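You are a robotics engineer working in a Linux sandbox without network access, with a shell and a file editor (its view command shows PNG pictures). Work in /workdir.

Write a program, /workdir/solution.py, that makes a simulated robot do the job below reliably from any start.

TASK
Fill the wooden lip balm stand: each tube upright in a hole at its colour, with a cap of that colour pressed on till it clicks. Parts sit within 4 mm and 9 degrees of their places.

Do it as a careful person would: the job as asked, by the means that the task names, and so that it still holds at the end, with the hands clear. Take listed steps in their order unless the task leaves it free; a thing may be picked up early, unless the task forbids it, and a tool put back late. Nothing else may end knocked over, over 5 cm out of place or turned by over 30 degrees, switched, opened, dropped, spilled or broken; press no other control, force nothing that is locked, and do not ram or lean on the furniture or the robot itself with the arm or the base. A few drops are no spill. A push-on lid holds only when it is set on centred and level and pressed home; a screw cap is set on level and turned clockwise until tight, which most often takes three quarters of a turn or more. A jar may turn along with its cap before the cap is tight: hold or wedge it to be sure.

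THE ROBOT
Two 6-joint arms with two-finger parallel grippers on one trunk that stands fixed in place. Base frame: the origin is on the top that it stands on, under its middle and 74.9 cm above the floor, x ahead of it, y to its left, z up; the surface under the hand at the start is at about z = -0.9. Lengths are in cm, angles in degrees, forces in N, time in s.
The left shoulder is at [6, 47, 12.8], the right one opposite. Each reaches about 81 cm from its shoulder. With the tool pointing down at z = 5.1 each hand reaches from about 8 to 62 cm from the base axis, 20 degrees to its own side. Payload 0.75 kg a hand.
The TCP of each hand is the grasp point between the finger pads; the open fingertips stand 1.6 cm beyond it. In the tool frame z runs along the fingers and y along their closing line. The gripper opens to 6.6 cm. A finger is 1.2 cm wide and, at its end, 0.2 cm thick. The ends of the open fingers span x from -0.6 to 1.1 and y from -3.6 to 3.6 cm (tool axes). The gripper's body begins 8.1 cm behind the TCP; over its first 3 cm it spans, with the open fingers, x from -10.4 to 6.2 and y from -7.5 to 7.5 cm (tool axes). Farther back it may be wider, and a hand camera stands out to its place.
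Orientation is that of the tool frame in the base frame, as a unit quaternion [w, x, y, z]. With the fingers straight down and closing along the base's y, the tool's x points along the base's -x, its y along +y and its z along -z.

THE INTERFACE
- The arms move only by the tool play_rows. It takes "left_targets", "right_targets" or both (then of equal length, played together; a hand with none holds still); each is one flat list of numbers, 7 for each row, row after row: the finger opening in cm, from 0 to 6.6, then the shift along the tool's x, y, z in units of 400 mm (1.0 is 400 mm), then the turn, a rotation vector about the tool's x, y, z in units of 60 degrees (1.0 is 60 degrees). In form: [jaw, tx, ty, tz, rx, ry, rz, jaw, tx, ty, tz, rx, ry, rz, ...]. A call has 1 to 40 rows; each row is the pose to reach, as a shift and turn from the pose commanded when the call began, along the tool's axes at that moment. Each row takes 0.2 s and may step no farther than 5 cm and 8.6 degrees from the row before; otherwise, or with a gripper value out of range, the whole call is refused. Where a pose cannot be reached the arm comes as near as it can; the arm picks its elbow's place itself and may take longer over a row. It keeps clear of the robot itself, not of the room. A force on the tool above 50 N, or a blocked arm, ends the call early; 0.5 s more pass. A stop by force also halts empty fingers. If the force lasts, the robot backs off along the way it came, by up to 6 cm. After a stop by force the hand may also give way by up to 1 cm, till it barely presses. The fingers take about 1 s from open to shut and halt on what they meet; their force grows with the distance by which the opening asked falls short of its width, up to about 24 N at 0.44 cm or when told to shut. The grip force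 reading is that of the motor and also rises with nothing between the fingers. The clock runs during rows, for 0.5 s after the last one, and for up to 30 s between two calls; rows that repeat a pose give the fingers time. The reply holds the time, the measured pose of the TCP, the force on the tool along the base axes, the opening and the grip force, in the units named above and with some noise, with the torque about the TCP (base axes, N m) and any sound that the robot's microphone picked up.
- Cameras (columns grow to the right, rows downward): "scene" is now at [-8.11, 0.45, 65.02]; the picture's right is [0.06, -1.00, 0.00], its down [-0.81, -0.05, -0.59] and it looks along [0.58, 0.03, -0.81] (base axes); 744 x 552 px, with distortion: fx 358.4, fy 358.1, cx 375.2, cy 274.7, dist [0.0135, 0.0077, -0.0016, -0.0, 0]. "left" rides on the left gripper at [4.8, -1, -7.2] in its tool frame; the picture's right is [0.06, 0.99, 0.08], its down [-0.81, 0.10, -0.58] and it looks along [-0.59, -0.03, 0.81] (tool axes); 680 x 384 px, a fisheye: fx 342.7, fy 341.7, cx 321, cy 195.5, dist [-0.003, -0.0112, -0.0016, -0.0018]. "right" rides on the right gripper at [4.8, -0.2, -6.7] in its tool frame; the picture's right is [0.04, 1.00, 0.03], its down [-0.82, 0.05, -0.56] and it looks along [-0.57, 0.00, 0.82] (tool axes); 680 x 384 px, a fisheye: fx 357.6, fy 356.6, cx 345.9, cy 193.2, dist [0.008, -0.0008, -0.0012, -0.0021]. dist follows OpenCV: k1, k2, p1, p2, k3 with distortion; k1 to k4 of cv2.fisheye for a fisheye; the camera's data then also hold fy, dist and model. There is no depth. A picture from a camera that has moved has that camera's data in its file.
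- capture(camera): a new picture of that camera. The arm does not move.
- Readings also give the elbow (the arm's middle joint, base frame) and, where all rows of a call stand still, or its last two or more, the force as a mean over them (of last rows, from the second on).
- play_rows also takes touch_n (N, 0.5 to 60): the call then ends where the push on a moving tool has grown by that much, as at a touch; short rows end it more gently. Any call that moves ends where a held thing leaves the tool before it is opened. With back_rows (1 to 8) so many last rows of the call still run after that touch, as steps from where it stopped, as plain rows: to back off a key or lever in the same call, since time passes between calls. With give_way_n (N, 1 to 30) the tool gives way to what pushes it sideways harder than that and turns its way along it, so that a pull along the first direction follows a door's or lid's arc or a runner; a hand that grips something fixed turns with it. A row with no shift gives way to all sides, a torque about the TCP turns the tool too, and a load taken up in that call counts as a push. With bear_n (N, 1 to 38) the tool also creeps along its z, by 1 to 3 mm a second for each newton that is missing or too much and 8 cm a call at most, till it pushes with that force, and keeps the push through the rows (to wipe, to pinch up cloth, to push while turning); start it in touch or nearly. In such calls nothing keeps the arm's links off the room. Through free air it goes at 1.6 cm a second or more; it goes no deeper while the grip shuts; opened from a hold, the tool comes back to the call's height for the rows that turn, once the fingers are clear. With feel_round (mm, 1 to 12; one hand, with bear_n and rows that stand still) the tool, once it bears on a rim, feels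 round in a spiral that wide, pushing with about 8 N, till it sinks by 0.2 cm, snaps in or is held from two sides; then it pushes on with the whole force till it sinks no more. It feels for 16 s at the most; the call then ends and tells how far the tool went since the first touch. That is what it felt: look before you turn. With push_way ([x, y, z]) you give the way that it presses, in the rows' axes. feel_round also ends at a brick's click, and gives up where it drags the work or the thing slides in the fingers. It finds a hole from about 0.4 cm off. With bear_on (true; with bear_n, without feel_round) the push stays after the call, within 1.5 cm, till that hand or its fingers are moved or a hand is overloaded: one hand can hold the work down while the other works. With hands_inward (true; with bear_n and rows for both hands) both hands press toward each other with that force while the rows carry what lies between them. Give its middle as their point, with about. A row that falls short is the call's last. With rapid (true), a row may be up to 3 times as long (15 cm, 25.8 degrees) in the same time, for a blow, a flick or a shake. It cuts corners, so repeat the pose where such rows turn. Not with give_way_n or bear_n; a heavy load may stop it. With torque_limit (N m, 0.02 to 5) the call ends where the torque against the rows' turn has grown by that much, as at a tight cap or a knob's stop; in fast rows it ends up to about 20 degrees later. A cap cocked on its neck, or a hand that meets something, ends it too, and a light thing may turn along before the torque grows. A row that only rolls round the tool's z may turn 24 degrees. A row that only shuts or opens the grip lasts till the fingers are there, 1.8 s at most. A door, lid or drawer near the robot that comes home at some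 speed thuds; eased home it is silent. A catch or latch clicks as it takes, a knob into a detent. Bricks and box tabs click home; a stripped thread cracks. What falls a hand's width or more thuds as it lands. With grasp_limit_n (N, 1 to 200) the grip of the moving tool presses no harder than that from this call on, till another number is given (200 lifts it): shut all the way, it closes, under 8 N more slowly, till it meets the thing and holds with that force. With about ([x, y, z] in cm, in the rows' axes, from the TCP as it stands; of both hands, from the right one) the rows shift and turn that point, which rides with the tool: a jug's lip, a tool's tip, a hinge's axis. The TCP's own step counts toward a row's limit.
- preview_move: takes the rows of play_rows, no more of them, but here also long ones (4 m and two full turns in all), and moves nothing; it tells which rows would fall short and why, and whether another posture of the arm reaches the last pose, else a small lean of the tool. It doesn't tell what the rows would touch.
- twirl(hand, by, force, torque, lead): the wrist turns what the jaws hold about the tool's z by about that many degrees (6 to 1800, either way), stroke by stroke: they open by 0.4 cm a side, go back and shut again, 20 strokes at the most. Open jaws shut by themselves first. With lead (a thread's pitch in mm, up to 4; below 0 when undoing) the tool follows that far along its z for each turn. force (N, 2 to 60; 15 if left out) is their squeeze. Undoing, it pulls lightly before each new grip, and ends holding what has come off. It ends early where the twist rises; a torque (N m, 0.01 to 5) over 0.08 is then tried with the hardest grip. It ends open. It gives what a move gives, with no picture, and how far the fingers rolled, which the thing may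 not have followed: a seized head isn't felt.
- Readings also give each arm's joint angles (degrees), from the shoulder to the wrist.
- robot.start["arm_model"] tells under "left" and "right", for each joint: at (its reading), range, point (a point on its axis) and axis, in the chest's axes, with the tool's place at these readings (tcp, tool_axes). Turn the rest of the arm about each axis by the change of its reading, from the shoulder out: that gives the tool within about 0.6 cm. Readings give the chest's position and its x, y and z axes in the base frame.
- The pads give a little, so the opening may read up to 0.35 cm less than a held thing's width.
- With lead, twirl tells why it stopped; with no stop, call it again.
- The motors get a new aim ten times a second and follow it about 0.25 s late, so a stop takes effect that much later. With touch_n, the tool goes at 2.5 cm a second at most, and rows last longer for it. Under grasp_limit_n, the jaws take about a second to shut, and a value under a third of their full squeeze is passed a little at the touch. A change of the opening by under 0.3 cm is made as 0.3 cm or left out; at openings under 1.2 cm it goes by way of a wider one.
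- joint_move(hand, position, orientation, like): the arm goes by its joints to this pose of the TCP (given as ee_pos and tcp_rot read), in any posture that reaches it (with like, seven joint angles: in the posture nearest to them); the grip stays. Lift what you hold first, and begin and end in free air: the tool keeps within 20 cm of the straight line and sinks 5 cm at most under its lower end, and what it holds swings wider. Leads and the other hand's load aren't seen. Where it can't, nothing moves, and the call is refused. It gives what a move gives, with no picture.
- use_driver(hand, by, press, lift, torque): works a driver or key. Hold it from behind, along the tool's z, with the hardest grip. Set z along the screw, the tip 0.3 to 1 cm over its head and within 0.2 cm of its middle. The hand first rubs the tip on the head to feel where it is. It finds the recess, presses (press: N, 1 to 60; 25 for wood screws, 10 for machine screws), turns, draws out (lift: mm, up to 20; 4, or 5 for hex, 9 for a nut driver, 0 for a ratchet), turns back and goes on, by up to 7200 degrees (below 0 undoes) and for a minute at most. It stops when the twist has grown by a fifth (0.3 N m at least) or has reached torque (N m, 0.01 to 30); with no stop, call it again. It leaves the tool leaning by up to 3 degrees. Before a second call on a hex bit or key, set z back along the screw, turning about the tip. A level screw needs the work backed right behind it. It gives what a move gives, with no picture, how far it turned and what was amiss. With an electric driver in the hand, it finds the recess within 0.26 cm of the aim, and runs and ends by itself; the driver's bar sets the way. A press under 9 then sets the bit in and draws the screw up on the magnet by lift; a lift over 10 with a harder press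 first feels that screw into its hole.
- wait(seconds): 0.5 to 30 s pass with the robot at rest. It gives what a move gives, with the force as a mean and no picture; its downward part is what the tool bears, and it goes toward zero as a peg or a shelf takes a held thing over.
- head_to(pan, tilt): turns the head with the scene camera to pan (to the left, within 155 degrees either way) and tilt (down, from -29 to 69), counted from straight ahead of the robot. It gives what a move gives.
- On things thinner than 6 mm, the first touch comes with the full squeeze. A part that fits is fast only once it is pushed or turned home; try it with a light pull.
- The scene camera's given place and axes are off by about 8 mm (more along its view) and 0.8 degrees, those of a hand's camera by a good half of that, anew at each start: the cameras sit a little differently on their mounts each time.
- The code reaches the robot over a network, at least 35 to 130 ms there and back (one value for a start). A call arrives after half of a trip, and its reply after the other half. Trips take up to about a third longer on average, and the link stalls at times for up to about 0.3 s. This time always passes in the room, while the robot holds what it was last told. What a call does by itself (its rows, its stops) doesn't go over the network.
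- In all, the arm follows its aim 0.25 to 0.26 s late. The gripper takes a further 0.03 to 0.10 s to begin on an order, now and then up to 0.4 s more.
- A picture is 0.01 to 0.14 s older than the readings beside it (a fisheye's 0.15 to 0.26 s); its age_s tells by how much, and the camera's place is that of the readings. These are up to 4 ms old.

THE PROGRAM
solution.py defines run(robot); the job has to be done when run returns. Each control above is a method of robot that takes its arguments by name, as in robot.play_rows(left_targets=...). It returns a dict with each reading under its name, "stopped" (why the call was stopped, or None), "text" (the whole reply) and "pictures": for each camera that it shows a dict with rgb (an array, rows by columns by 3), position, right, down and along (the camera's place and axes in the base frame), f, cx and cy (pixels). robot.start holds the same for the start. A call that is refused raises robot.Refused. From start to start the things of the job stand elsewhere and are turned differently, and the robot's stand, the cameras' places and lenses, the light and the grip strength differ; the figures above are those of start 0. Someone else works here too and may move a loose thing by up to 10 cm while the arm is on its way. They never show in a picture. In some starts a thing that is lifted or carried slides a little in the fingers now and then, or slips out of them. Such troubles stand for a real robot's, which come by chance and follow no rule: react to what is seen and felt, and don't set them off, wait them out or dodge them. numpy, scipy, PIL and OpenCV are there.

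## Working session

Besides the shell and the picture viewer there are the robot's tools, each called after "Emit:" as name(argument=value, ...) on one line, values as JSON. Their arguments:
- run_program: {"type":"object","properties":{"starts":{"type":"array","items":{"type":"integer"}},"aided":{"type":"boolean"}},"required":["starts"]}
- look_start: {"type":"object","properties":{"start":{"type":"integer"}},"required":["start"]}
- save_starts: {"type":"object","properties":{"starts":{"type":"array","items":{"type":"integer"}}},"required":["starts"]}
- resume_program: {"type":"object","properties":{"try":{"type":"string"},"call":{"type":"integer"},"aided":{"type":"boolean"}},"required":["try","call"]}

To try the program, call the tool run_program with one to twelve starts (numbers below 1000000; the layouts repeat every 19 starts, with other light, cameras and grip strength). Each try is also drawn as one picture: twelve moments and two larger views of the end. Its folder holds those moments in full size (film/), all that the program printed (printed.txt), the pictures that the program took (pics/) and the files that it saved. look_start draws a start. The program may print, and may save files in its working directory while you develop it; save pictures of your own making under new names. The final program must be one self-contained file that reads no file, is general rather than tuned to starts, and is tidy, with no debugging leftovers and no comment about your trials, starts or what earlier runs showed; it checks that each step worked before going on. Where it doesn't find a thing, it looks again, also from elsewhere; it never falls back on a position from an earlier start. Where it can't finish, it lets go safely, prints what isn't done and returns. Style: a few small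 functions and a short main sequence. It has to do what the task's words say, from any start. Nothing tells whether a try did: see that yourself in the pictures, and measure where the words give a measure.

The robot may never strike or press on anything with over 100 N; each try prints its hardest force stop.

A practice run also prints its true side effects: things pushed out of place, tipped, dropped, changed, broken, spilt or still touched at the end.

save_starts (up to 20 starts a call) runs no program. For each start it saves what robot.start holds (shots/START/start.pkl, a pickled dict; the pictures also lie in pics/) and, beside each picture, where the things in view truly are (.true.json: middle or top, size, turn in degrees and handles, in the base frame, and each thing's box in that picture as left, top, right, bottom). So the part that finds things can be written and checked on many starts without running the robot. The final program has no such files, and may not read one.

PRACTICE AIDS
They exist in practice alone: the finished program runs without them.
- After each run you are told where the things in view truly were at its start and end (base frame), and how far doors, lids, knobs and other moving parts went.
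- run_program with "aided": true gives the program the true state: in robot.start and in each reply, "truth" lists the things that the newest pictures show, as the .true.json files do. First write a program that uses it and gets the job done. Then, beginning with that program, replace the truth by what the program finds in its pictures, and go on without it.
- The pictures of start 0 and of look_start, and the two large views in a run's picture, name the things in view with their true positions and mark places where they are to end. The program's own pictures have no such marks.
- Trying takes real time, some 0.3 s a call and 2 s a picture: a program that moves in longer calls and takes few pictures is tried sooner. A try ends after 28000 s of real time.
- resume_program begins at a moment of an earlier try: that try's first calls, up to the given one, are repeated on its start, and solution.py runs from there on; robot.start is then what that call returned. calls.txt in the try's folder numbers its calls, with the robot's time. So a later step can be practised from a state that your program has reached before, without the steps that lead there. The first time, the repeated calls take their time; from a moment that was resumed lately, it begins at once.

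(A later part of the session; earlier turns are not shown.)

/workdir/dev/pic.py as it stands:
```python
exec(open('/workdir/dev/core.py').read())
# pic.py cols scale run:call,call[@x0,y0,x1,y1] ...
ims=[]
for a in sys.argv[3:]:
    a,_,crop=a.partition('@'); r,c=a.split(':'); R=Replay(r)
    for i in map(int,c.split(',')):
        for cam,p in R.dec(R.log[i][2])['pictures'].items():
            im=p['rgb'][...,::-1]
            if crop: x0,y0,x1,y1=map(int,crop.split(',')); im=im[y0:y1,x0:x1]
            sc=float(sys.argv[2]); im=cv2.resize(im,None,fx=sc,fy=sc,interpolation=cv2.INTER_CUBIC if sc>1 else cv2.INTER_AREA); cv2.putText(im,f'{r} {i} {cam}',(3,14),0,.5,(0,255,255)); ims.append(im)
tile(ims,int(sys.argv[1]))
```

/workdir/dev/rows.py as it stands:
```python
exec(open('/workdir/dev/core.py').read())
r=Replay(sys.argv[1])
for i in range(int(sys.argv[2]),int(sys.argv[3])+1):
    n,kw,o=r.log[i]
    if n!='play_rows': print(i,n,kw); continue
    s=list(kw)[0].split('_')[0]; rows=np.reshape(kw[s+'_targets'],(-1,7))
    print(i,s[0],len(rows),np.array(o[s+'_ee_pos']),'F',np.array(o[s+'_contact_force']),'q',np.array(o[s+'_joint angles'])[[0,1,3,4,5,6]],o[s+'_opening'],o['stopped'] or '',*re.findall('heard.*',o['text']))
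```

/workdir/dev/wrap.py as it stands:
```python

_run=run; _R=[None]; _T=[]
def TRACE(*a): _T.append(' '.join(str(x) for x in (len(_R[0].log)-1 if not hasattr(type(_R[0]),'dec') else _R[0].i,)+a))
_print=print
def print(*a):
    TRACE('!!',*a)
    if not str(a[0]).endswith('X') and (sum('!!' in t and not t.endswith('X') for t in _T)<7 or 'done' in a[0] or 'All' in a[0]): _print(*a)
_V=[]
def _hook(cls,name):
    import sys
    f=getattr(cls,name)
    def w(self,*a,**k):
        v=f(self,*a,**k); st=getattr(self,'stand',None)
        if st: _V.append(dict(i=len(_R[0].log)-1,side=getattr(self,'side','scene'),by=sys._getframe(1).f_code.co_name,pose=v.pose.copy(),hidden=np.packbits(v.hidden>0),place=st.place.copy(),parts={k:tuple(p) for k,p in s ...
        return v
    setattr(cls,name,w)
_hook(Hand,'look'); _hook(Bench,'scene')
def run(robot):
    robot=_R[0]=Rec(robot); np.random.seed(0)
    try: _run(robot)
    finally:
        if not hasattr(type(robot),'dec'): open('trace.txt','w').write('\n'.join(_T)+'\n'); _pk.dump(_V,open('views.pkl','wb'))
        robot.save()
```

Emit:
run_program(starts=[57,58,59,60,61,62,63,64,76,77,78,79], aided=true)

```text
start 57: the program did not end by itself; ended at 1483 s after 786 calls; force stops 0; side effects: none; picture: runs/014_start57/film.png
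truly, at the start (base frame, cm): rose balm tube middle [28.1, 17.1, 3.5], turned 14.0 degrees; rose balm tube middle [32.7, 27.3, 3.5], turned 150.0 degrees; violet balm tube middle [27.5, 21.8, 3.5], turned 28.0 degrees; violet balm tube middle [26.9, 26.6, 3.5], turned 140.0 degrees; lime balm tube middle [33.8, 17.7, 3.5], turned 111.0 degrees; lime balm tube middle [33.2, 22.5, 3.5], turned -63.0 degrees; mango balm tube middle [26.4, 31.4, 3.5], turned -19.0 degrees; mango balm tube middle [32.1, 32.1, 3.5], turned 175.0 degrees; balm cap middle [42.5, -11.2, 0.9], turned 94.0 degrees; balm cap middle [27.8, -20.5, 0.9], turned -136.0 degrees; balm cap middle [39.8, -24.9, 0.9], turned 77.0 degrees; balm cap middle [39.2, -18.3, 0.9], turned -162.0 degrees; balm cap middle [37.9, -33.8, 0.9], turned 51.0 degrees; balm cap middle [41.0, -29.2, 0.9], turned 141.0 degrees; balm cap middle [34.3, -25.7, 0.9], turned -36.0 degrees; balm cap middle [26.0, -11.7, 0.9], turned -66.0 degrees
truly, at the end (base frame, cm): rose balm tube middle [30.5, 6.4, 4.3], turned 54.0 degrees; rose balm tube middle [35.1, 6.9, 4.3], turned 57.0 degrees; violet balm tube middle [35.6, 2.3, 4.3], turned -136.0 degrees; violet balm tube middle [31.0, 1.8, 4.3], turned -173.0 degrees; lime balm tube middle [31.5, -2.7, 4.3], turned 31.0 degrees; lime balm tube middle [36.2, -2.2, 4.3], turned -132.0 degrees; mango balm tube middle [32.1, -7.3, 4.3], turned 36.0 degrees; mango balm tube middle [54.5, 13.0, 0.3], turned 7.0 degrees; balm cap middle [42.5, -11.2, 0.9], turned 94.0 degrees; balm cap middle [27.8, -20.5, 0.9], turned -136.0 degrees; balm cap middle [39.8, -24.9, 0.9], turned 77.0 degrees; balm cap middle [39.2, -18.3, 0.9], turned -162.0 degrees; balm cap middle [37.9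, -33.8, 0.9], turned 51.0 degrees; balm cap middle [41.0, -29.2, 0.9], turned 141.0 degrees; balm cap middle [34.3, -25.7, 0.9], turned -36.0 degrees; balm cap middle [26.0, -11.7, 0.9], turned -66.0 degrees
tube 8: that is no tube
tube 8: that is no tube
tube 8: that is no tube
tube 8: the part is gone
tube 8: that is no tube

start 58: the program ran to its end; ended at 2509 s after 1388 calls; force stops 0; side effects: none; picture: runs/014_start58/film.png
truly, at the start (base frame, cm): rose balm tube middle [30.6, 27.5, 3.6], turned -160.0 degrees; rose balm tube middle [36.3, 27.2, 3.6], turned -43.0 degrees; violet balm tube middle [36.0, 22.4, 3.6], turned -123.0 degrees; violet balm tube middle [30.3, 22.8, 3.6], turned -73.0 degrees; lime balm tube middle [35.8, 17.6, 3.6], turned -49.0 degrees; lime balm tube middle [35.5, 12.9, 3.6], turned 114.0 degrees; mango balm tube middle [30.0, 18.0, 3.6], turned -75.0 degrees; mango balm tube middle [29.7, 13.2, 3.6], turned 20.0 degrees; balm cap middle [31.1, -33.8, 1.0], turned -19.0 degrees; balm cap middle [31.7, -37.0, 1.0], turned -120.0 degrees; balm cap middle [28.0, -27.2, 1.0], turned 36.0 degrees; balm cap middle [25.0, -36.6, 1.0], turned 137.0 degrees; balm cap middle [25.1, -16.3, 1.0], turned 120.0 degrees; balm cap middle [35.1, -25.5, 1.0], turned 163.0 degrees; balm cap middle [24.7, -23.3, 1.0], turned -66.0 degrees; balm cap middle [37.9, -20.5, 1.0], turned 118.0 degrees
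truly, at the end (base frame, cm): rose balm tube middle [35.2, 1.6, 4.4], turned 157.0 degrees; rose balm tube middle [30.5, 1.9, 4.4], turned -17.0 degrees; violet balm tube middle [30.3, -2.7, 4.4], turned -114.0 degrees; violet balm tube middle [34.8, -3.1, 4.4], turned -37.0 degrees; lime balm tube middle [34.5, -7.6, 4.4], turned -38.0 degrees; lime balm tube middle [29.9, -7.2, 4.4], turned 35.0 degrees; mango balm tube middle [34.0, -12.3, 4.4], turned -7.0 degrees; mango balm tube middle [29.5, -11.9, 4.4], turned -2.0 degrees; balm cap middle [30.5, 1.9, 7.1], turned -56.0 degrees; balm cap middle [35.2, 1.6, 7.1], turned -167.0 degrees; balm cap middle [34.8, -3.1, 7.1], turned -15.0 degrees; balm cap middle [30.3, -2.7, 7.1], turned -93.0 degrees; balm cap middle [34.5, -7.6, 7.1], turned 141.0 degrees; balm cap middle [29.9, -7.2, 7.1], turned -120.0 degrees; balm cap middle [34.0, -12.3, 7.1], turned 7.0 degrees; balm cap middle [29.5, -11.9, 7.1], turned 84.0 degrees
tube 4: the fingers are blocked
tube 4: the fingers are blocked
tube 4: the fingers are blocked
tube 4: the fingers are blocked
tube 4: the fingers are blocked
tube 4: the fingers are blocked
All eight tubes are in the stand and capped.

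start 59: the program ran to its end; ended at 4567 s after 2215 calls; force stops 0; side effects: none; picture: runs/014_start59/film.png
truly, at the start (base frame, cm): mango balm tube middle [30.5, 18.0, 3.7], turned -10.0 degrees; mango balm tube middle [30.0, 22.6, 3.7], turned -178.0 degrees; lime balm tube middle [24.0, 26.6, 3.7], turned 83.0 degrees; lime balm tube middle [29.5, 27.2, 3.7], turned 71.0 degrees; rose balm tube middle [31.0, 13.4, 3.7], turned -49.0 degrees; rose balm tube middle [25.5, 12.8, 3.7], turned 143.0 degrees; violet balm tube middle [25.0, 17.4, 3.7], turned -149.0 degrees; violet balm tube middle [24.5, 22.0, 3.7], turned -113.0 degrees; balm cap middle [31.9, -32.7, 1.2], turned -67.0 degrees; balm cap middle [35.2, -40.4, 1.2], turned -122.0 degrees; balm cap middle [29.6, -23.5, 1.2], turned 134.0 degrees; balm cap middle [39.0, -13.6, 1.2], turned -89.0 degrees; balm cap middle [24.0, -15.0, 1.2], turned -48.0 degrees; balm cap middle [33.9, -27.0, 1.2], turned -142.0 degrees; balm cap middle [24.8, -40.5, 1.2], turned 141.0 degrees; balm cap middle [36.9, -22.6, 1.2], turned 102.0 degrees
truly, at the end (base frame, cm): mango balm tube middle [27.8, 2.0, 4.5], turned 37.0 degrees; mango balm tube middle [32.3, 2.6, 4.5], turned 131.0 degrees; lime balm tube middle [28.4, -2.4, 4.5], turned 144.0 degrees; lime balm tube middle [58.2, 40.7, 0.2], turned 23.0 degrees; rose balm tube middle [33.3, -6.3, 4.5], turned -49.0 degrees; rose balm tube middle [28.7, -6.8, 4.5], turned 69.0 degrees; violet balm tube middle [33.6, -10.8, 4.5], turned -5.0 degrees; violet balm tube middle [29.3, -11.2, 4.5], turned -71.0 degrees; balm cap middle [27.8, 2.0, 7.1], turned 7.0 degrees; balm cap middle [32.3, 2.6, 7.1], turned -144.0 degrees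; balm cap middle [28.4, -2.4, 7.1], turned 94.0 degrees; balm cap middle [39.0, -13.7, 1.2], turned -89.0 degrees; balm cap middle [50.3, 15.3, 0.3], turned 5.0 degrees; balm cap middle [33.3, -6.3, 7.1], turned 179.0 degrees; balm cap middle [29.3, -11.2, 7.1], turned -79.0 degrees; balm cap middle [33.6, -10.8, 7.1], turned 82.0 degrees
tube 4: that is no tube
tube 4: that is no tube
tube 4: that is no tube
tube 4: that is no tube
tube 4: that is no tube
tube 4: that is no tube
Not done: tube 4, cap 4, cap 5

start 60: the program ran to its end; ended at 3094 s after 1695 calls; force stops 0; side effects: none; picture: runs/014_start60/film.png
truly, at the start (base frame, cm): rose balm tube middle [34.5, 31.1, 3.9], turned 121.0 degrees; rose balm tube middle [28.7, 26.4, 3.9], turned -56.0 degrees; violet balm tube middle [28.8, 36.1, 3.9], turned -78.0 degrees; violet balm tube middle [28.6, 21.6, 3.9], turned 34.0 degrees; lime balm tube middle [34.4, 21.5, 3.9], turned 33.0 degrees; lime balm tube middle [34.6, 36.0, 3.9], turned 12.0 degrees; mango balm tube middle [34.4, 26.3, 3.9], turned -172.0 degrees; mango balm tube middle [28.7, 31.2, 3.9], turned -91.0 degrees; balm cap middle [22.8, -11.7, 1.3], turned -125.0 degrees; balm cap middle [31.1, -25.1, 1.3], turned -102.0 degrees; balm cap middle [22.2, -20.9, 1.3], turned -53.0 degrees; balm cap middle [20.9, -17.7, 1.3], turned -174.0 degrees; balm cap middle [31.2, -28.2, 1.3], turned -170.0 degrees; balm cap middle [34.0, -19.3, 1.3], turned 141.0 degrees; balm cap middle [22.6, -34.2, 1.3], turned 144.0 degrees; balm cap middle [38.7, -13.9, 1.3], turned 50.0 degrees
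truly, at the end (base frame, cm): rose balm tube middle [34.2, 10.8, 4.7], turned -8.0 degrees; rose balm tube middle [29.6, 10.9, 4.7], turned -22.0 degrees; violet balm tube middle [29.5, 6.3, 4.7], turned -51.0 degrees; violet balm tube middle [34.1, 6.2, 4.7], turned 26.0 degrees; lime balm tube middle [34.0, 1.6, 4.7], turned -9.0 degrees; lime balm tube middle [29.4, 1.6, 4.7], turned -99.0 degrees; mango balm tube middle [29.3, -3.0, 4.7], turned 98.0 degrees; mango balm tube middle [33.9, -3.0, 4.7], turned 40.0 degrees; balm cap middle [34.2, 10.8, 7.4], turned 38.0 degrees; balm cap middle [29.6, 10.9, 7.4], turned -120.0 degrees; balm cap middle [29.5, 6.3, 7.4], turned -104.0 degrees; balm cap middle [34.1, 6.2, 7.4], turned -121.0 degrees; balm cap middle [34.0, 1.6, 7.4], turned 6.0 degrees; balm cap middle [29.4, 1.6, 7.4], turned -159.0 degrees; balm cap middle [29.3, -3.0, 7.4], turned 72.0 degrees; balm cap middle [33.9, -3.0, 7.4], turned -6.0 degrees
cap 1: stopped in row 7 (right hand): the held thing left the tool; the commanded pose is now the measured one
cap 8: the part is gone
All eight tubes are in the stand and capped.

start 61: the program ran to its end; ended at 3239 s after 1738 calls; force stops 0; side effects: none; picture: runs/014_start61/film.png
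truly, at the start (base frame, cm): mango balm tube middle [32.7, 14.0, 3.6], turned 38.0 degrees; mango balm tube middle [32.5, 28.7, 3.6], turned 119.0 degrees; violet balm tube middle [32.7, 18.9, 3.6], turned 121.0 degrees; violet balm tube middle [32.6, 23.8, 3.6], turned -151.0 degrees; rose balm tube middle [26.9, 14.0, 3.6], turned -119.0 degrees; rose balm tube middle [26.8, 18.9, 3.6], turned 83.0 degrees; lime balm tube middle [26.7, 28.7, 3.6], turned 80.0 degrees; lime balm tube middle [26.7, 23.8, 3.6], turned -143.0 degrees; balm cap middle [33.9, -28.9, 0.9], turned -14.0 degrees; balm cap middle [25.0, -16.8, 0.9], turned 131.0 degrees; balm cap middle [36.0, -20.3, 0.9], turned 157.0 degrees; balm cap middle [31.1, -35.1, 0.9], turned -22.0 degrees; balm cap middle [26.0, -34.2, 0.9], turned -44.0 degrees; balm cap middle [31.2, -39.7, 0.9], turned -54.0 degrees; balm cap middle [24.6, -27.3, 0.9], turned 176.0 degrees; balm cap middle [40.4, -24.3, 0.9], turned -37.0 degrees
truly, at the end (base frame, cm): mango balm tube middle [32.8, 3.1, 4.4], turned 136.0 degrees; mango balm tube middle [28.1, 3.0, 4.4], turned 147.0 degrees; violet balm tube middle [28.2, -1.7, 4.4], turned 147.0 degrees; violet balm tube middle [32.9, -1.6, 4.4], turned -55.0 degrees; rose balm tube middle [28.2, -6.5, 4.4], turned 170.0 degrees; rose balm tube middle [32.9, -6.4, 4.4], turned 13.0 degrees; lime balm tube middle [33.0, -11.1, 4.4], turned 87.0 degrees; lime balm tube middle [28.3, -11.1, 4.4], turned 126.0 degrees; balm cap middle [28.1, 3.0, 7.2], turned -37.0 degrees; balm cap middle [32.8, 3.1, 7.2], turned 83.0 degrees; balm cap middle [32.9, -1.6, 7.2], turned -126.0 degrees; balm cap middle [28.2, -1.7, 7.2], turned -47.0 degrees; balm cap middle [32.9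, -6.4, 7.2], turned -134.0 degrees; balm cap middle [28.2, -6.5, 7.2], turned 76.0 degrees; balm cap middle [28.3, -11.1, 7.2], turned -95.0 degrees; balm cap middle [33.0, -11.1, 7.2], turned 15.0 degrees
tube 5: the part is gone
tube 6: the part is gone
tube 6: the part is gone
tube 6: the part is gone
tube 6: the part is gone
tube 6: the part is gone
All eight tubes are in the stand and capped.

start 62: the program ran to its end; ended at 3029 s after 1524 calls; force stops 0; side effects: none; picture: runs/014_start62/film.png
truly, at the start (base frame, cm): rose balm tube middle [36.4, 23.1, 4.2], turned 157.0 degrees; rose balm tube middle [30.9, 28.5, 4.2], turned 134.0 degrees; violet balm tube middle [36.0, 18.2, 4.2], turned 34.0 degrees; violet balm tube middle [30.5, 23.6, 4.2], turned -128.0 degrees; lime balm tube middle [36.8, 28.0, 4.2], turned 94.0 degrees; lime balm tube middle [37.2, 32.9, 4.2], turned 175.0 degrees; mango balm tube middle [31.3, 33.4, 4.2], turned -12.0 degrees; mango balm tube middle [30.1, 18.6, 4.2], turned -153.0 degrees; balm cap middle [21.6, -11.3, 1.5], turned -66.0 degrees; balm cap middle [33.5, -23.3, 1.5], turned -147.0 degrees; balm cap middle [25.2, -29.3, 1.5], turned -79.0 degrees; balm cap middle [28.3, -37.9, 1.5], turned -68.0 degrees; balm cap middle [31.0, -25.2, 1.5], turned 92.0 degrees; balm cap middle [17.0, -21.9, 0.6], turned 131.0 degrees; balm cap middle [16.0, -30.4, 0.6], turned 149.0 degrees; balm cap middle [32.6, -18.0, 1.5], turned -93.0 degrees
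truly, at the end (base frame, cm): rose balm tube middle [55.0, 2.3, 1.2], turned -5.0 degrees; rose balm tube middle [30.5, 7.4, 5.0], turned 164.0 degrees; violet balm tube middle [30.1, 2.7, 5.0], turned -33.0 degrees; violet balm tube middle [34.8, 2.3, 5.0], turned -118.0 degrees; lime balm tube middle [34.3, -2.5, 5.0], turned 101.0 degrees; lime balm tube middle [29.7, -2.1, 5.0], turned 167.0 degrees; mango balm tube middle [34.1, -7.2, 5.0], turned 42.0 degrees; mango balm tube middle [29.4, -6.8, 5.0], turned -129.0 degrees; balm cap middle [21.6, -11.3, 1.5], turned -66.0 degrees; balm cap middle [30.5, 7.4, 7.9], turned -161.0 degrees; balm cap middle [34.8, 2.3, 7.9], turned 26.0 degrees; balm cap middle [30.1, 2.7, 7.9], turned -111.0 degrees; balm cap middle [29.7, -2.1, 7.9], turned 53.0 degrees; balm cap middle [34.3, -2.5, 7.9], turned -164.0 degrees; balm cap middle [34.1, -7.2, 7.9], turned 41.0 degrees; balm cap middle [29.4, -6.8, 7.9], turned -133.0 degrees
tube 2: the part is gone
tube 2: the part is gone
tube 2: the part is gone
tube 2: the part is gone
tube 2: that is no tube
tube 2: the part is gone
Not done: tube 2, cap 2

start 63: the program ran to its end; ended at 2318 s after 1399 calls; force stops 0; side effects: none; picture: runs/014_start63/film.png
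truly, at the start (base frame, cm): mango balm tube middle [21.8, 26.0, 4.4], turned -107.0 degrees; mango balm tube middle [21.5, 31.0, 4.4], turned 96.0 degrees; rose balm tube middle [27.8, 26.3, 4.4], turned -74.0 degrees; rose balm tube middle [27.5, 31.3, 4.4], turned 7.0 degrees; violet balm tube middle [22.1, 21.0, 4.4], turned 140.0 degrees; violet balm tube middle [28.3, 16.4, 4.4], turned 2.0 degrees; lime balm tube middle [22.4, 16.0, 4.4], turned -152.0 degrees; lime balm tube middle [28.1, 21.3, 4.4], turned 18.0 degrees; balm cap middle [21.1, -17.8, 1.7], turned -31.0 degrees; balm cap middle [22.2, -30.7, 1.7], turned 174.0 degrees; balm cap middle [26.4, -25.0, 1.7], turned -177.0 degrees; balm cap middle [33.9, -20.4, 1.7], turned -125.0 degrees; balm cap middle [29.9, -15.8, 1.7], turned 150.0 degrees; balm cap middle [30.3, -35.0, 1.7], turned 176.0 degrees; balm cap middle [29.3, -31.0, 1.7], turned 40.0 degrees; balm cap middle [29.4, -22.3, 1.7], turned -71.0 degrees
truly, at the end (base frame, cm): mango balm tube middle [24.1, 4.7, 5.2], turned -154.0 degrees; mango balm tube middle [29.0, 5.1, 5.2], turned 158.0 degrees; rose balm tube middle [24.5, 0.1, 5.2], turned -35.0 degrees; rose balm tube middle [29.3, 0.3, 5.2], turned -122.0 degrees; violet balm tube middle [24.7, -4.9, 5.2], turned 172.0 degrees; violet balm tube middle [29.5, -4.5, 5.2], turned -62.0 degrees; lime balm tube middle [25.0, -9.5, 5.2], turned -115.0 degrees; lime balm tube middle [29.8, -9.3, 5.2], turned -151.0 degrees; balm cap middle [24.1, 4.7, 8.1], turned -85.0 degrees; balm cap middle [29.0, 5.1, 8.1], turned 152.0 degrees; balm cap middle [29.3, 0.3, 8.1], turned 138.0 degrees; balm cap middle [24.5, 0.1, 8.1], turned -155.0 degrees; balm cap middle [24.7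, -4.9, 8.1], turned 77.0 degrees; balm cap middle [29.5, -4.5, 8.1], turned -174.0 degrees; balm cap middle [29.8, -9.3, 8.1], turned 127.0 degrees; balm cap middle [25.0, -9.5, 8.1], turned -111.0 degrees
cap 2: stopped in row 5 (right hand): the held thing left the tool; the commanded pose is now the measured one
cap 2: the arm falls short
All eight tubes are in the stand and capped.

start 64: the program did not end by itself; ended at 1157 s after 634 calls; force stops 0; side effects: lb tube2 on the floor; picture: runs/014_start64/film.png
truly, at the start (base frame, cm): mango balm tube middle [28.5, 15.0, 3.9], turned -13.0 degrees; mango balm tube middle [34.5, 15.3, 3.9], turned 177.0 degrees; lime balm tube middle [28.0, 25.0, 3.9], turned 71.0 degrees; lime balm tube middle [27.8, 29.9, 3.9], turned -152.0 degrees; rose balm tube middle [33.8, 30.2, 3.9], turned -133.0 degrees; rose balm tube middle [28.3, 20.0, 3.9], turned 159.0 degrees; violet balm tube middle [34.3, 20.3, 3.9], turned 164.0 degrees; violet balm tube middle [34.0, 25.3, 3.9], turned 107.0 degrees; balm cap middle [36.3, -20.1, 1.2], turned -127.0 degrees; balm cap middle [25.0, -30.2, 1.2], turned -60.0 degrees; balm cap middle [35.4, -29.9, 1.2], turned -126.0 degrees; balm cap middle [32.0, -40.9, 1.2], turned -66.0 degrees; balm cap middle [37.3, -24.2, 1.2], turned -31.0 degrees; balm cap middle [32.4, -32.3, 1.2], turned 108.0 degrees; balm cap middle [28.1, -25.3, 1.2], turned -14.0 degrees; balm cap middle [30.1, -19.0, 1.2], turned -81.0 degrees
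truly, at the end (base frame, cm): mango balm tube middle [30.2, 3.7, 4.7], turned -157.0 degrees; lime balm tube middle [35.3, -1.0, 4.7], turned 87.0 degrees; lime balm tube middle [30.5, -1.2, 4.7], turned -109.0 degrees; rose balm tube middle [30.7, -6.0, 4.7], turned -128.0 degrees; rose balm tube middle [35.4, -5.8, 4.7], turned -162.0 degrees; violet balm tube middle [35.7, -10.6, 4.7], turned 169.0 degrees; violet balm tube middle [30.9, -10.7, 4.7], turned 91.0 degrees; balm cap middle [36.3, -20.1, 1.2], turned -127.0 degrees; balm cap middle [25.0, -30.2, 1.2], turned -60.0 degrees; balm cap middle [35.4, -29.9, 1.2], turned -126.0 degrees; balm cap middle [32.0, -40.9, 1.2], turned -66.0 degrees; balm cap middle [37.3, -24.2, 1.2], turned -31.0 degrees; balm cap middle [32.4, -32.3, 1.2], turned 108.0 degrees; balm cap middle [28.1, -25.3, 1.2], turned -14.0 degrees; balm cap middle [30.1, -19.0, 1.2], turned -81.0 degrees; lip balm work board middle [38.4, -3.0, 0.7], turned -87.0 degrees
tube 2: that is no tube
tube 2: the part is gone
tube 2: the part is gone
tube 2: the part is gone

start 76: the program did not end by itself; ended at 1884 s after 916 calls; force stops 0; side effects: lb tube3 on the floor; lb tube6 on the floor; picture: runs/014_start76/film.png
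truly, at the start (base frame, cm): rose balm tube middle [28.1, 17.1, 3.5], turned 14.0 degrees; rose balm tube middle [32.7, 27.3, 3.5], turned 150.0 degrees; violet balm tube middle [27.5, 21.8, 3.5], turned 28.0 degrees; violet balm tube middle [26.9, 26.6, 3.5], turned 140.0 degrees; lime balm tube middle [33.8, 17.8, 3.5], turned 111.0 degrees; lime balm tube middle [33.2, 22.5, 3.5], turned -63.0 degrees; mango balm tube middle [26.3, 31.4, 3.5], turned -19.0 degrees; mango balm tube middle [32.1, 32.1, 3.5], turned 175.0 degrees; balm cap middle [42.5, -11.2, 0.9], turned 94.0 degrees; balm cap middle [27.8, -20.5, 0.9], turned -136.0 degrees; balm cap middle [39.8, -24.9, 0.9], turned 77.0 degrees; balm cap middle [39.2, -18.3, 0.9], turned -162.0 degrees; balm cap middle [37.9, -33.8, 0.9], turned 51.0 degrees; balm cap middle [41.0, -29.2, 0.9], turned 141.0 degrees; balm cap middle [34.4, -25.7, 0.9], turned -36.0 degrees; balm cap middle [26.0, -11.7, 0.9], turned -66.0 degrees
truly, at the end (base frame, cm): rose balm tube middle [30.4, 6.4, 4.3], turned 52.0 degrees; rose balm tube middle [34.9, 7.0, 4.3], turned -37.0 degrees; violet balm tube middle [31.0, 1.8, 4.3], turned 139.0 degrees; lime balm tube middle [31.5, -2.8, 4.3], turned 28.0 degrees; lime balm tube middle [36.2, -2.2, 4.3], turned -63.0 degrees; mango balm tube middle [32.1, -7.4, 4.3], turned 14.0 degrees; balm cap middle [44.4, -20.1, 0.9], turned 98.0 degrees; balm cap middle [27.8, -20.4, 0.9], turned -136.0 degrees; balm cap middle [39.8, -24.9, 0.9], turned 77.0 degrees; balm cap middle [39.2, -18.3, 0.9], turned -162.0 degrees; balm cap middle [37.9, -33.8, 0.9], turned 51.0 degrees; balm cap middle [41.0, -29.2, 0.9], turned 141.0 degrees; balm cap middle [34.4, -25.7, 0.9],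 turned -36.0 degrees; balm cap middle [26.0, -11.7, 0.9], turned -66.0 degrees; lip balm work board middle [38.8, 0.4, 0.4], turned -83.0 degrees; lip balm stand middle [33.3, -0.2, 1.6], turned -83.0 degrees
tube 4: that is no tube
tube 4: that is no tube
tube 4: that is no tube
tube 4: that is no tube
tube 8: that is no tube
tube 8: that is no tube

start 77: the program ran to its end; ended at 6006 s after 2433 calls; force stops 2, the hardest at 70 N; side effects: lb tube3 on the floor; picture: runs/014_start77/film.png
truly, at the start (base frame, cm): rose balm tube middle [30.6, 27.5, 3.6], turned -160.0 degrees; rose balm tube middle [36.3, 27.2, 3.6], turned -43.0 degrees; violet balm tube middle [36.0, 22.4, 3.6], turned -123.0 degrees; violet balm tube middle [30.3, 22.8, 3.6], turned -73.0 degrees; lime balm tube middle [35.8, 17.6, 3.6], turned -49.0 degrees; lime balm tube middle [35.5, 12.9, 3.6], turned 114.0 degrees; mango balm tube middle [30.0, 18.0, 3.6], turned -75.0 degrees; mango balm tube middle [29.7, 13.2, 3.6], turned 20.0 degrees; balm cap middle [31.1, -33.8, 1.0], turned -19.0 degrees; balm cap middle [31.7, -37.0, 1.0], turned -120.0 degrees; balm cap middle [28.0, -27.2, 1.0], turned 36.0 degrees; balm cap middle [25.0, -36.6, 1.0], turned 137.0 degrees; balm cap middle [25.1, -16.3, 1.0], turned 120.0 degrees; balm cap middle [35.1, -25.5, 1.0], turned 163.0 degrees; balm cap middle [24.7, -23.3, 1.0], turned -66.0 degrees; balm cap middle [37.9, -20.5, 1.0], turned 118.0 degrees
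truly, at the end (base frame, cm): rose balm tube middle [44.7, 6.5, 5.4], turned 124.0 degrees; rose balm tube middle [42.6, 2.3, 4.7], turned 160.0 degrees; violet balm tube middle [40.8, 8.7, 5.7], turned 143.0 degrees; violet balm tube middle [38.5, 4.8, 5.1], turned 143.0 degrees; lime balm tube middle [35.7, 17.6, 3.6], turned -49.0 degrees; lime balm tube middle [5.2, 2.7, -0.1], turned -177.0 degrees; mango balm tube middle [30.0, 18.0, 3.6], turned -56.0 degrees; balm cap middle [31.1, -33.8, 1.0], turned -19.0 degrees; balm cap middle [31.7, -37.0, 1.0], turned -120.0 degrees; balm cap middle [28.0, -27.2, 1.0], turned 36.0 degrees; balm cap middle [25.0, -36.6, 1.0], turned 137.0 degrees; balm cap middle [25.1, -16.3, 1.0], turned 120.0 degrees; balm cap middle [35.1, -25.5, 1.0], turned 163.0 degrees; balm cap middle [24.7, -23.3, 1.0], turned -66.0 degrees; balm cap middle [37.9, -20.5, 1.0], turned 118.0 degrees; lip balm work board middle [37.3, -5.0, 0.5], turned -93.0 degrees
tube 1: the part is gone
tube 1: the part is gone
tube 1: the part is gone
tube 5: the part cannot be made out
tube 5: the part has moved
tube 5: the arm falls short
Not done: tube 5, tube 6, tube 7, tube 8, cap 1, cap 2, cap 3, cap 4, cap 5, cap 6, cap 7, cap 8

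start 78: the program ran to its end; ended at 1954 s after 1199 calls; force stops 0; side effects: none; picture: runs/014_start78/film.png
truly, at the start (base frame, cm): mango balm tube middle [30.5, 18.0, 3.7], turned -10.0 degrees; mango balm tube middle [30.0, 22.6, 3.7], turned -178.0 degrees; lime balm tube middle [24.0, 26.6, 3.7], turned 83.0 degrees; lime balm tube middle [29.5, 27.2, 3.7], turned 71.0 degrees; rose balm tube middle [31.0, 13.4, 3.7], turned -49.0 degrees; rose balm tube middle [25.5, 12.8, 3.7], turned 143.0 degrees; violet balm tube middle [25.0, 17.4, 3.7], turned -149.0 degrees; violet balm tube middle [24.5, 22.0, 3.7], turned -113.0 degrees; balm cap middle [31.9, -32.7, 1.2], turned -67.0 degrees; balm cap middle [35.2, -40.4, 1.2], turned -122.0 degrees; balm cap middle [29.6, -23.5, 1.2], turned 134.0 degrees; balm cap middle [39.0, -13.6, 1.2], turned -89.0 degrees; balm cap middle [24.0, -15.0, 1.2], turned -48.0 degrees; balm cap middle [33.9, -26.9, 1.2], turned -142.0 degrees; balm cap middle [24.8, -40.5, 1.2], turned 141.0 degrees; balm cap middle [36.9, -22.6, 1.2], turned 103.0 degrees
truly, at the end (base frame, cm): mango balm tube middle [27.6, 2.5, 4.5], turned 2.0 degrees; mango balm tube middle [32.1, 2.9, 4.5], turned 42.0 degrees; lime balm tube middle [32.5, -1.4, 4.5], turned 124.0 degrees; lime balm tube middle [28.1, -1.9, 4.5], turned 115.0 degrees; rose balm tube middle [33.0, -5.9, 4.5], turned -121.0 degrees; rose balm tube middle [28.5, -6.4, 4.5], turned 71.0 degrees; violet balm tube middle [29.1, -10.7, 4.5], turned 140.0 degrees; violet balm tube middle [33.5, -10.3, 4.5], turned -95.0 degrees; balm cap middle [32.1, 2.9, 7.1], turned -108.0 degrees; balm cap middle [27.6, 2.5, 7.1], turned -144.0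 degrees; balm cap middle [28.1, -1.9, 7.1], turned 111.0 degrees; balm cap middle [32.5, -1.4, 7.1], turned -162.0 degrees; balm cap middle [33.0, -5.9, 7.1], turned -87.0 degrees; balm cap middle [28.5, -6.4, 7.1], turned -67.0 degrees; balm cap middle [29.1, -10.7, 7.1], turned 74.0 degrees; balm cap middle [33.5, -10.3, 7.1], turned 135.0 degrees
All eight tubes are in the stand and capped.

start 79: the program ran to its end; ended at 2864 s after 1696 calls; force stops 0; side effects: none; picture: runs/014_start79/film.png
truly, at the start (base frame, cm): rose balm tube middle [34.5, 31.1, 3.9], turned 121.0 degrees; rose balm tube middle [28.7, 26.4, 3.9], turned -56.0 degrees; violet balm tube middle [28.8, 36.1, 3.9], turned -78.0 degrees; violet balm tube middle [28.6, 21.6, 3.9], turned 34.0 degrees; lime balm tube middle [34.4, 21.5, 3.9], turned 33.0 degrees; lime balm tube middle [34.6, 36.0, 3.9], turned 12.0 degrees; mango balm tube middle [34.4, 26.3, 3.9], turned -172.0 degrees; mango balm tube middle [28.7, 31.2, 3.9], turned -91.0 degrees; balm cap middle [22.8, -11.7, 1.3], turned -125.0 degrees; balm cap middle [31.1, -25.1, 1.3], turned -102.0 degrees; balm cap middle [22.2, -20.9, 1.3], turned -53.0 degrees; balm cap middle [20.9, -17.7, 1.3], turned -174.0 degrees; balm cap middle [31.2, -28.2, 1.3], turned -170.0 degrees; balm cap middle [34.0, -19.3, 1.3], turned 141.0 degrees; balm cap middle [22.6, -34.2, 1.3], turned 144.0 degrees; balm cap middle [38.7, -13.9, 1.3], turned 50.0 degrees
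truly, at the end (base frame, cm): rose balm tube middle [34.2, 10.7, 4.7], turned 78.0 degrees; rose balm tube middle [29.6, 10.8, 4.7], turned -14.0 degrees; violet balm tube middle [34.1, 6.0, 4.7], turned -102.0 degrees; violet balm tube middle [29.5, 6.2, 4.7], turned -41.0 degrees; lime balm tube middle [34.0, 1.5, 4.7], turned -47.0 degrees; lime balm tube middle [29.3, 1.5, 4.7], turned 15.0 degrees; mango balm tube middle [29.2, -3.2, 4.7], turned 100.0 degrees; mango balm tube middle [33.8, -3.2, 4.7], turned -64.0 degrees; balm cap middle [34.2, 10.7, 7.4], turned -64.0 degrees; balm cap middle [29.6, 10.8, 7.4], turned -134.0 degrees; balm cap middle [29.5, 6.2, 7.4], turned 135.0 degrees; balm cap middle [34.1, 6.0, 7.4], turned -179.0 degrees; balm cap middle [34.0, 1.5, 7.4], turned -165.0 degrees; balm cap middle [29.3, 1.5, 7.4], turned 86.0 degrees; balm cap middle [33.8, -3.2, 7.4], turned -104.0 degrees; balm cap middle [29.2, -3.2, 7.4], turned 17.0 degrees
tube 4: the part has moved
cap 3: the cap or its seat cannot be made out
cap 4: the cap or its seat cannot be made out
cap 5: stopped in row 7 (right hand): the held thing left the tool; the commanded pose is now the measured one
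cap 5: the cap or its seat cannot be made out
cap 5: the cap or its seat cannot be made out
All eight tubes are in the stand and capped.
```

```bash
cd /workdir
for s in 57 64 76; do tail -n 5 runs/014_start$s/printed.txt | cut -c1-200; tail -n 3 runs/014_start$s/calls.txt | cut -c1-200; ls runs/014_start$s; done; grep -n "" runs/014_start77/trace.txt | sed -n '/===== tube 4/,$p' | head -70 | cut -d: -f2- | cut -c1-170
```

```text
tube 8: that is no tube
tube 8: that is no tube
tube 8: that is no tube
tube 8: the part is gone
tube 8: that is no tube
784 1478.8 s play_rows
785 1479.2 s capture
786 1482.7 s play_rows
calls.txt
film
film.png
pics
printed.txt
solution.py
tube 2: that is no tube
tube 2: the part is gone
tube 2: the part is gone
tube 2: the part is gone
632 1153.2 s play_rows
633 1153.7 s capture
634 1157.2 s play_rows
calls.txt
film
film.png
pics
printed.txt
solution.py
tube 4: that is no tube
tube 4: that is no tube
tube 4: that is no tube
tube 8: that is no tube
tube 8: that is no tube
914 1879.8 s play_rows
915 1880.2 s capture
916 1883.7 s play_rows
calls.txt
film
film.png
pics
printed.txt
solution.py
489 ===== tube 4
490 spot Part(kind='cap', colour='rose', pose=array([[  1.  ,   0.  ,   0.  ,  31.18],
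       [  0.  ,   1.  ,   0.  , -33.3 ],
       [  0.  ,   0.  ,   1.  ,   2.06],
       [  0.  ,   0.  ,   0.  ,   1.  ]]), size=np.float64(0.9964890066968219), sunk=True) 0.46352986
490 spot Part(kind='cap', colour='rose', pose=array([[  1.  ,   0.  ,   0.  ,  31.76],
       [  0.  ,   1.  ,   0.  , -36.58],
       [  0.  ,   0.  ,   1.  ,   2.06],
       [  0.  ,   0.  ,   0.  ,   1.  ]]), size=np.float64(0.9964890066968219), sunk=True) 0.50693023
490 spot Part(kind='cap', colour='violet', pose=array([[  1.  ,   0.  ,   0.  ,  25.06],
       [  0.  ,   1.  ,   0.  , -35.99],
       [  0.  ,   0.  ,   1.  ,   2.06],
       [  0.  ,   0.  ,   0.  ,   1.  ]]), size=np.float64(0.9964890066968219), sunk=True) 0.5359241
490 spot Part(kind='cap', colour='violet', pose=array([[  1.  ,   0.  ,   0.  ,  28.02],
       [  0.  ,   1.  ,   0.  , -26.66],
       [  0.  ,   0.  ,   1.  ,   2.06],
       [  0.  ,   0.  ,   0.  ,   1.  ]]), size=np.float64(0.9964890066968219), sunk=True) 0.5357728
490 spot Part(kind='tube', colour='lime', pose=array([[ 1.  ,  0.  ,  0.  , 35.27],
       [ 0.  ,  1.  ,  0.  , 13.38],
       [ 0.  ,  0.  ,  1.  ,  6.93],
       [ 0.  ,  0.  ,  0.  ,  1.  ]]), size=np.float64(0.9964890066968219), sunk=True) 0.70600986
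490 spot Part(kind='tube', colour='lime', pose=array([[ 1.  ,  0.  ,  0.  , 35.51],
       [ 0.  ,  1.  ,  0.  , 18.11],
       [ 0.  ,  0.  ,  1.  ,  6.93],
       [ 0.  ,  0.  ,  0.  ,  1.  ]]), size=np.float64(0.9964890066968219), sunk=True) 0.60714024
490 spot Part(kind='cap', colour='lime', pose=array([[  1.  ,   0.  ,   0.  ,  25.07],
       [  0.  ,   1.  ,   0.  , -15.79],
       [  0.  ,   0.  ,   1.  ,   2.06],
       [  0.  ,   0.  ,   0.  ,   1.  ]]), size=np.float64(0.9964890066968219), sunk=True) 0.5742432
490 spot Part(kind='cap', colour='lime', pose=array([[  1.  ,   0.  ,   0.  ,  35.1 ],
       [  0.  ,   1.  ,   0.  , -24.77],
       [  0.  ,   0.  ,   1.  ,   2.06],
       [  0.  ,   0.  ,   0.  ,   1.  ]]), size=np.float64(0.9964890066968219), sunk=True) 0.5738728
490 spot Part(kind='tube', colour='mango', pose=array([[ 1.  ,  0.  ,  0.  , 29.55],
       [ 0.  ,  1.  ,  0.  , 13.67],
       [ 0.  ,  0.  ,  1.  ,  6.93],
       [ 0.  ,  0.  ,  0.  ,  1.  ]]), size=np.float64(0.9964890066968219), sunk=True) 0.6298928
490 spot Part(kind='tube', colour='mango', pose=array([[ 1.  ,  0.  ,  0.  , 29.78],
       [ 0.  ,  1.  ,  0.  , 18.4 ],
       [ 0.  ,  0.  ,  1.  ,  6.93],
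       [ 0.  ,  0.  ,  0.  ,  1.  ]]), size=np.float64(0.9964890066968219), sunk=True) 0.6023829
490 spot Part(kind='cap', colour='mango', pose=array([[  1.  ,   0.  ,   0.  ,  37.84],
       [  0.  ,   1.  ,   0.  , -19.92],
       [  0.  ,   0.  ,   1.  ,   2.06],
       [  0.  ,   0.  ,   0.  ,   1.  ]]), size=np.float64(0.9964890066968219), sunk=True) 0.543069
490 spot Part(kind='cap', colour='mango', pose=array([[  1.  ,   0.  ,   0.  ,  24.72],
       [  0.  ,   1.  ,   0.  , -22.75],
       [  0.  ,   0.  ,   1.  ,   2.06],
       [  0.  ,   0.  ,   0.  ,   1.  ]]), size=np.float64(0.9964890066968219), sunk=True) 0.53420687
490 loose rrvvLLllMMmm [31.64 -4.14  3.5  -2.88  1.  ]
490 found tube [ 2.75 17.75  0.3 ] [0.0, 0.0, 9.3, 9.3]
496 recognise tube lime [ 2.58 17.83  0.36] 0 0.84
496 plan 0 to 0 [-2.3  -2.3   4.23] lean 25 [-58.  26.  96.  29.  46. -75.] [-65.  44.  65.  -6.  46.  13.]
498 close 3.2 [ 0.09 -0.   -0.1  -0.32  0.37 -0.  ] 55
509 gripped 1.39 [0.65 0.08 1.92] [-0.43  0.02 -0.9 ]
512 event 11
513 !! tube 5: X
515 ===== tube 4
516 spot Part(kind='cap', colour='rose', pose=array([[  1.  ,   0.  ,   0.  ,  31.15],
       [  0.  ,   1.  ,   0.  , -33.31],
       [  0.  ,   0.  ,   1.  ,   2.06],
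       [  0.  ,   0.  ,   0.  ,   1.  ]]), size=np.float64(0.9966601171807805), sunk=True) 0.46225926
516 spot Part(kind='cap', colour='rose', pose=array([[  1.  ,   0.  ,   0.  ,  31.73],
       [  0.  ,   1.  ,   0.  , -36.58],
       [  0.  ,   0.  ,   1.  ,   2.06],
       [  0.  ,   0.  ,   0.  ,   1.  ]]), size=np.float64(0.9966601171807805), sunk=True) 0.5095011
516 spot Part(kind='cap', colour='violet', pose=array([[  1.  ,   0.  ,   0.  ,  28.  ],
       [  0.  ,   1.  ,   0.  , -26.66],
       [  0.  ,   0.  ,   1.  ,   2.06],
       [  0.  ,   0.  ,   0.  ,   1.  ]]), size=np.float64(0.9966601171807805), sunk=True) 0.53669643
```

```bash
cd /workdir && sed -i '/ spot Part/d; /^       \[/d' runs/014_*/trace.txt; sed -i 's/^def TRACE(\*a): /def TRACE(*a): a[0]=="spot" or /' dev/wrap.py; sed -n '/^512 event/,$p' runs/014_start77/trace.txt | grep -v "=====" | head -48 | cut -c1-150; grep -n "force" runs/014_start77/trace.txt | cut -c1-200
```

```text
512 event 11
513 !! tube 5: X
516 loose rrvvLlllMMmm [31.65 -4.14  3.5  -2.94  1.  ]
522 seated [ 0.05 -0.11 -0.03  0.57  0.19 -0.  ] [0.06 0.1  0.04] 0.08
525 loose rrvvLlllMMmm [31.65 -4.14  3.5  -2.9   1.  ]
525 found cap [3.   4.75 0.85] [0.0, 9.3, 9.3, -0.3]
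531 recognise tube lime [2.27 4.11 0.77] 90 0.85
531 roll [0.5  0.87 0.  ] -0.09342061540056079
545 recognise tube lime [2.13 4.47 0.81] 91 0.87
545 roll [0.87 0.5  0.  ] -0.24287750240641504
565 recognise tube lime [ 5.96  6.14 -0.78] 167 0.53
565 !! tube 5: the part cannot be made out
568 loose rrrrVvvvvlllllMMMMMmmmmm [31.65 -4.14  3.5  -2.9   1.  ]
568 found cap [ 6.75 23.25 -2.35] [9.3, 9.3, 1.3, 0.3, 0.7]
574 recognise tube lime [ 2.56 22.48  0.37] 2 0.69
574 plan 2 to 0 [-2.3  -2.3   4.23] lean 25 [ -58.   29.   93.   30.   63. -105.] [-65.  44.  65.  -6.  46.  13.]
576 close 3.2 [-0.08  0.25  0.11 -0.14 -0.07 -0.  ] -39
576 !! tube 5: the part has moved
579 loose rrrrrVvvvvlllllMMMMMmmmmm [31.65 -4.14  3.5  -2.9   1.  ]
579 found cap [3.   4.75 0.85] [9.3, 9.3, 1.3, 1.3, 0.7]
582 !! tube 5: the arm falls short
585 loose rrrrVvvvvlllllMMMMMmmmmm [31.65 -4.14  3.5  -2.9   1.  ]
585 found cap [ 3.   18.25 -0.8 ] [9.3, 9.3, 1.3, 1.3, 1.7]
591 recognise tube lime [ 1.97 21.83  3.06] 105 0.5
591 !! tube 6: the part cannot be made out
594 loose rrrrVvvvvlllllMMMMMmmmmm [31.65 -4.14  3.5  -2.9   1.  ]
612 found cap [ 6.    5.25 -2.35] [9.3, 9.3, 2.3, 1.3, 1.7, 0.3, 9.3, 9.3, 2.3, 0.3]
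618 recognise cap lime [ 4.84  4.65 -2.53] 91 0.56
618 !! tube 6: that is no tube
621 loose rrrrVvvvvlllllMMMMMmmmmm [31.65 -4.14  3.5  -2.9   1.  ]
639 found cap [-1.25 22.5  -0.8 ] [9.3, 9.3, 2.3, 1.3, 1.7, 1.3, 9.3, 9.3, 2.3, 0.3]
645 recognise tube lime [ 2.2  21.32  3.31] 111 0.56
645 plan 111 to 90 [12.43 34.79 -2.44] lean 95 [-46.  35.  74.  -1.  87.  -4.] [-32.  35.  87.   6.  59. -95.]
647 close 3.2 [-0.23  0.02 -0.26  0.23  0.42 -0.27] -28
647 !! tube 6: the part has moved
650 loose rrrrrVvvvvlllllMMMMMmmmmm [31.65 -4.14  3.5  -2.9   1.  ]
668 found cap [ 6.5  23.25 -2.35] [9.3, 9.3, 2.3, 1.3, 1.7, 1.3, 9.3, 9.3, 2.3, 1.3]
671 !! tube 6: the arm falls short
675 loose rrrrvvvvvlllllMMMMMmmmmm [31.65 -4.14  3.5  -2.9   1.  ]
693 found cap [ 6.    5.25 -2.35] [9.3, 9.3, 2.3, 2.3, 1.7, 1.3, 9.3, 9.3, 2.3, 1.3]
699 !! tube 6: the part is gone
702 loose rrrrVvvvvlllllMMMMMmmmmm [31.65 -4.14  3.5  -2.9   1.  ]
702 found tube [-4.5  20.75  0.3 ] [0.0, 0.0, 0.0, 0.0, 0.0, 9.3, 9.3, 0.3, 0.3, 0.3]
708 recognise tube mango [-1.74 20.58  2.08] 112 0.31
708 !! tube 7: the part cannot be made out
711 loose RrrrrrVvvvvlllllMMMMMmmmmm [31.65 -4.14  3.5  -2.9   1.  ]
711 found tube [ 0.25 25.75  0.3 ] [1.0, 0.0, 0.0, 0.0, 0.0, 9.3, 9.3, 0.3, 0.3, 0.3]
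717 recognise tube mango [-0.71 23.49  4.51] 75 0.46
267:924 !! tube 8: stopped in row 29 (right hand): the force on the tool passed its limit at 70 N (the readings are from after the stop); the commanded pose is now the measured one
555:1740 !! cap 3: stopped in row 17 (right hand): the force on the tool passed its limit at 65 N (the readings are from after the stop); the commanded pose is now the measured one
```

```bash
cd /workdir && python3 dev/rows.py 014_start77 532 562 | cut -c1-130; python3 dev/pic.py 3 0.66 014_start77:531,543,545,561,563 014_start77:568@100,180,600,460
```

```text
532 l 25 [34.75 -0.52  7.68] F [-1.5  2.6 -0.5] q [ 58.5  38.6  61.    1.   73.  -33.6] 0.0 
533 l 1 [34.81 -0.65  7.81] F [-0.6  1.4 -1. ] q [ 58.5  38.6  60.8   1.   72.8 -33.7] 0.0 
534 l 1 [34.82 -0.61  7.34] F [-2.1  2.6 -0.7] q [ 58.5  39.2  60.7   1.   72.8 -33.7] 0.0 
535 l 1 [34.88 -0.76  7.14] F [-0.9  1.7  0.6] q [ 58.5  39.4  60.7   1.   72.4 -33.8] 0.0 
536 l 1 [34.82 -0.69  6.8 ] F [-0.5  0.   0.9] q [ 58.5  39.7  60.8   1.1  72.5 -33.8] 0.0 
537 l 1 [34.79 -0.55  6.33] F [-0.2  0.6  0.8] q [ 58.5  40.   61.1   1.   72.3 -33.8] 0.0 
538 l 1 [34.7  -0.45  5.95] F [-0.5  1.9  3.8] q [ 58.5  40.4  61.1   1.   72.5 -33.8] 0.0 
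539 l 9 [34.86  0.66  5.98] F [ 0.7 -4.2  1. ] q [ 57.5  38.4  64.7   1.7  70.9 -35.8] 0.0 
540 l 23 [24.22  0.6  10.54] F [-0.5  2.2 -0.9] q [ 78.2  21.8  88.2 -28.9  59.8  67.5] 6.6 
541 capture {'camera': 'left'}
542 l 17 [29.75  4.1  14.03] F [ 0.1 -0.5 -0.1] q [62.6 28.5 66.1 -4.  86.7  2.1] 6.6 
543 capture {'camera': 'left'}
544 l 24 [38.21  5.06  6.96] F [ 1.  -1.1  0.2] q [ 44.8  42.   58.7  20.9  84.5 -98.9] 6.6 
545 capture {'camera': 'left'}
546 l 38 [33.72 -0.14  8.38] F [-0.6  0.4 -0.9] q [ 69.2  29.4  82.  -34.4  54.1  68.4] 0.0 
547 l 1 [33.98 -0.36  8.62] F [-1.   2.2  0.6] q [ 69.2  29.4  81.9 -35.5  53.4  68.4] 0.0 
548 l 1 [34.11 -0.43  8.72] F [-1.3  1.9 -0.3] q [ 69.2  29.4  81.9 -36.1  53.1  68.7] 0.0 
549 l 1 [34.03 -0.54  8.74] F [-1.5  2.3 -0.1] q [ 69.2  29.4  81.8 -35.6  53.   68.8] 0.0 
550 l 1 [34.03 -0.44  8.76] F [-0.3  2.1 -0.5] q [ 69.2  29.4  81.7 -35.6  53.4  68.8] 0.0 
551 l 1 [34.03 -0.44  8.76] F [-1.8  1.7 -0.5] q [ 69.2  29.4  81.7 -35.6  53.4  68.8] 0.0 
552 l 1 [34.03 -0.44  8.76] F [-0.3  2.5 -0.6] q [ 69.2  29.4  81.7 -35.6  53.4  68.8] 0.0 
553 l 1 [34.16 -0.49  8.41] F [-0.8  1.2  0.7] q [ 69.2  29.9  81.6 -36.   53.3  68.7] 0.0 
554 l 1 [34.05 -0.5   7.95] F [-0.4  1.7 -0.1] q [ 69.2  30.3  81.6 -35.6  53.2  68.7] 0.0 
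555 l 1 [34.03 -0.45  7.48] F [-0.9  1.9 -0.1] q [ 69.2  30.9  81.5 -35.5  53.4  68.7] 0.0 
556 l 1 [34.05 -0.43  7.09] F [-1.   1.4 -0.3] q [ 69.2  31.3  81.5 -35.6  53.3  68.8] 0.0 
557 l 1 [34.02 -0.38  6.72] F [-1.1  1.9  1.4] q [ 69.2  31.7  81.5 -35.6  53.3  68.8] 0.0 
558 l 1 [34.03 -0.39  6.71] F [-2.8  3.4  5.3] q [ 69.2  31.8  81.5 -35.8  53.4  68.8] 0.0 
559 l 9 [35.63  0.46  6.6 ] F [-0.1 -3.1  1.7] q [ 66.9  31.4  82.1 -35.   51.7  66.5] 0.0 
560 l 13 [24.36 -2.56 10.04] F [-0.9  2.9 -4.6] q [ 80.1  34.5  68.2 -29.6  76.5  84.7] 2.28 
561 capture {'camera': 'left'}
562 l 15 [28.67  2.57 13.62] F [ 0.7 -0.8 -5.3] q [64.6 30.8 63.  -4.1 87.8 24.7] 2.35 
```

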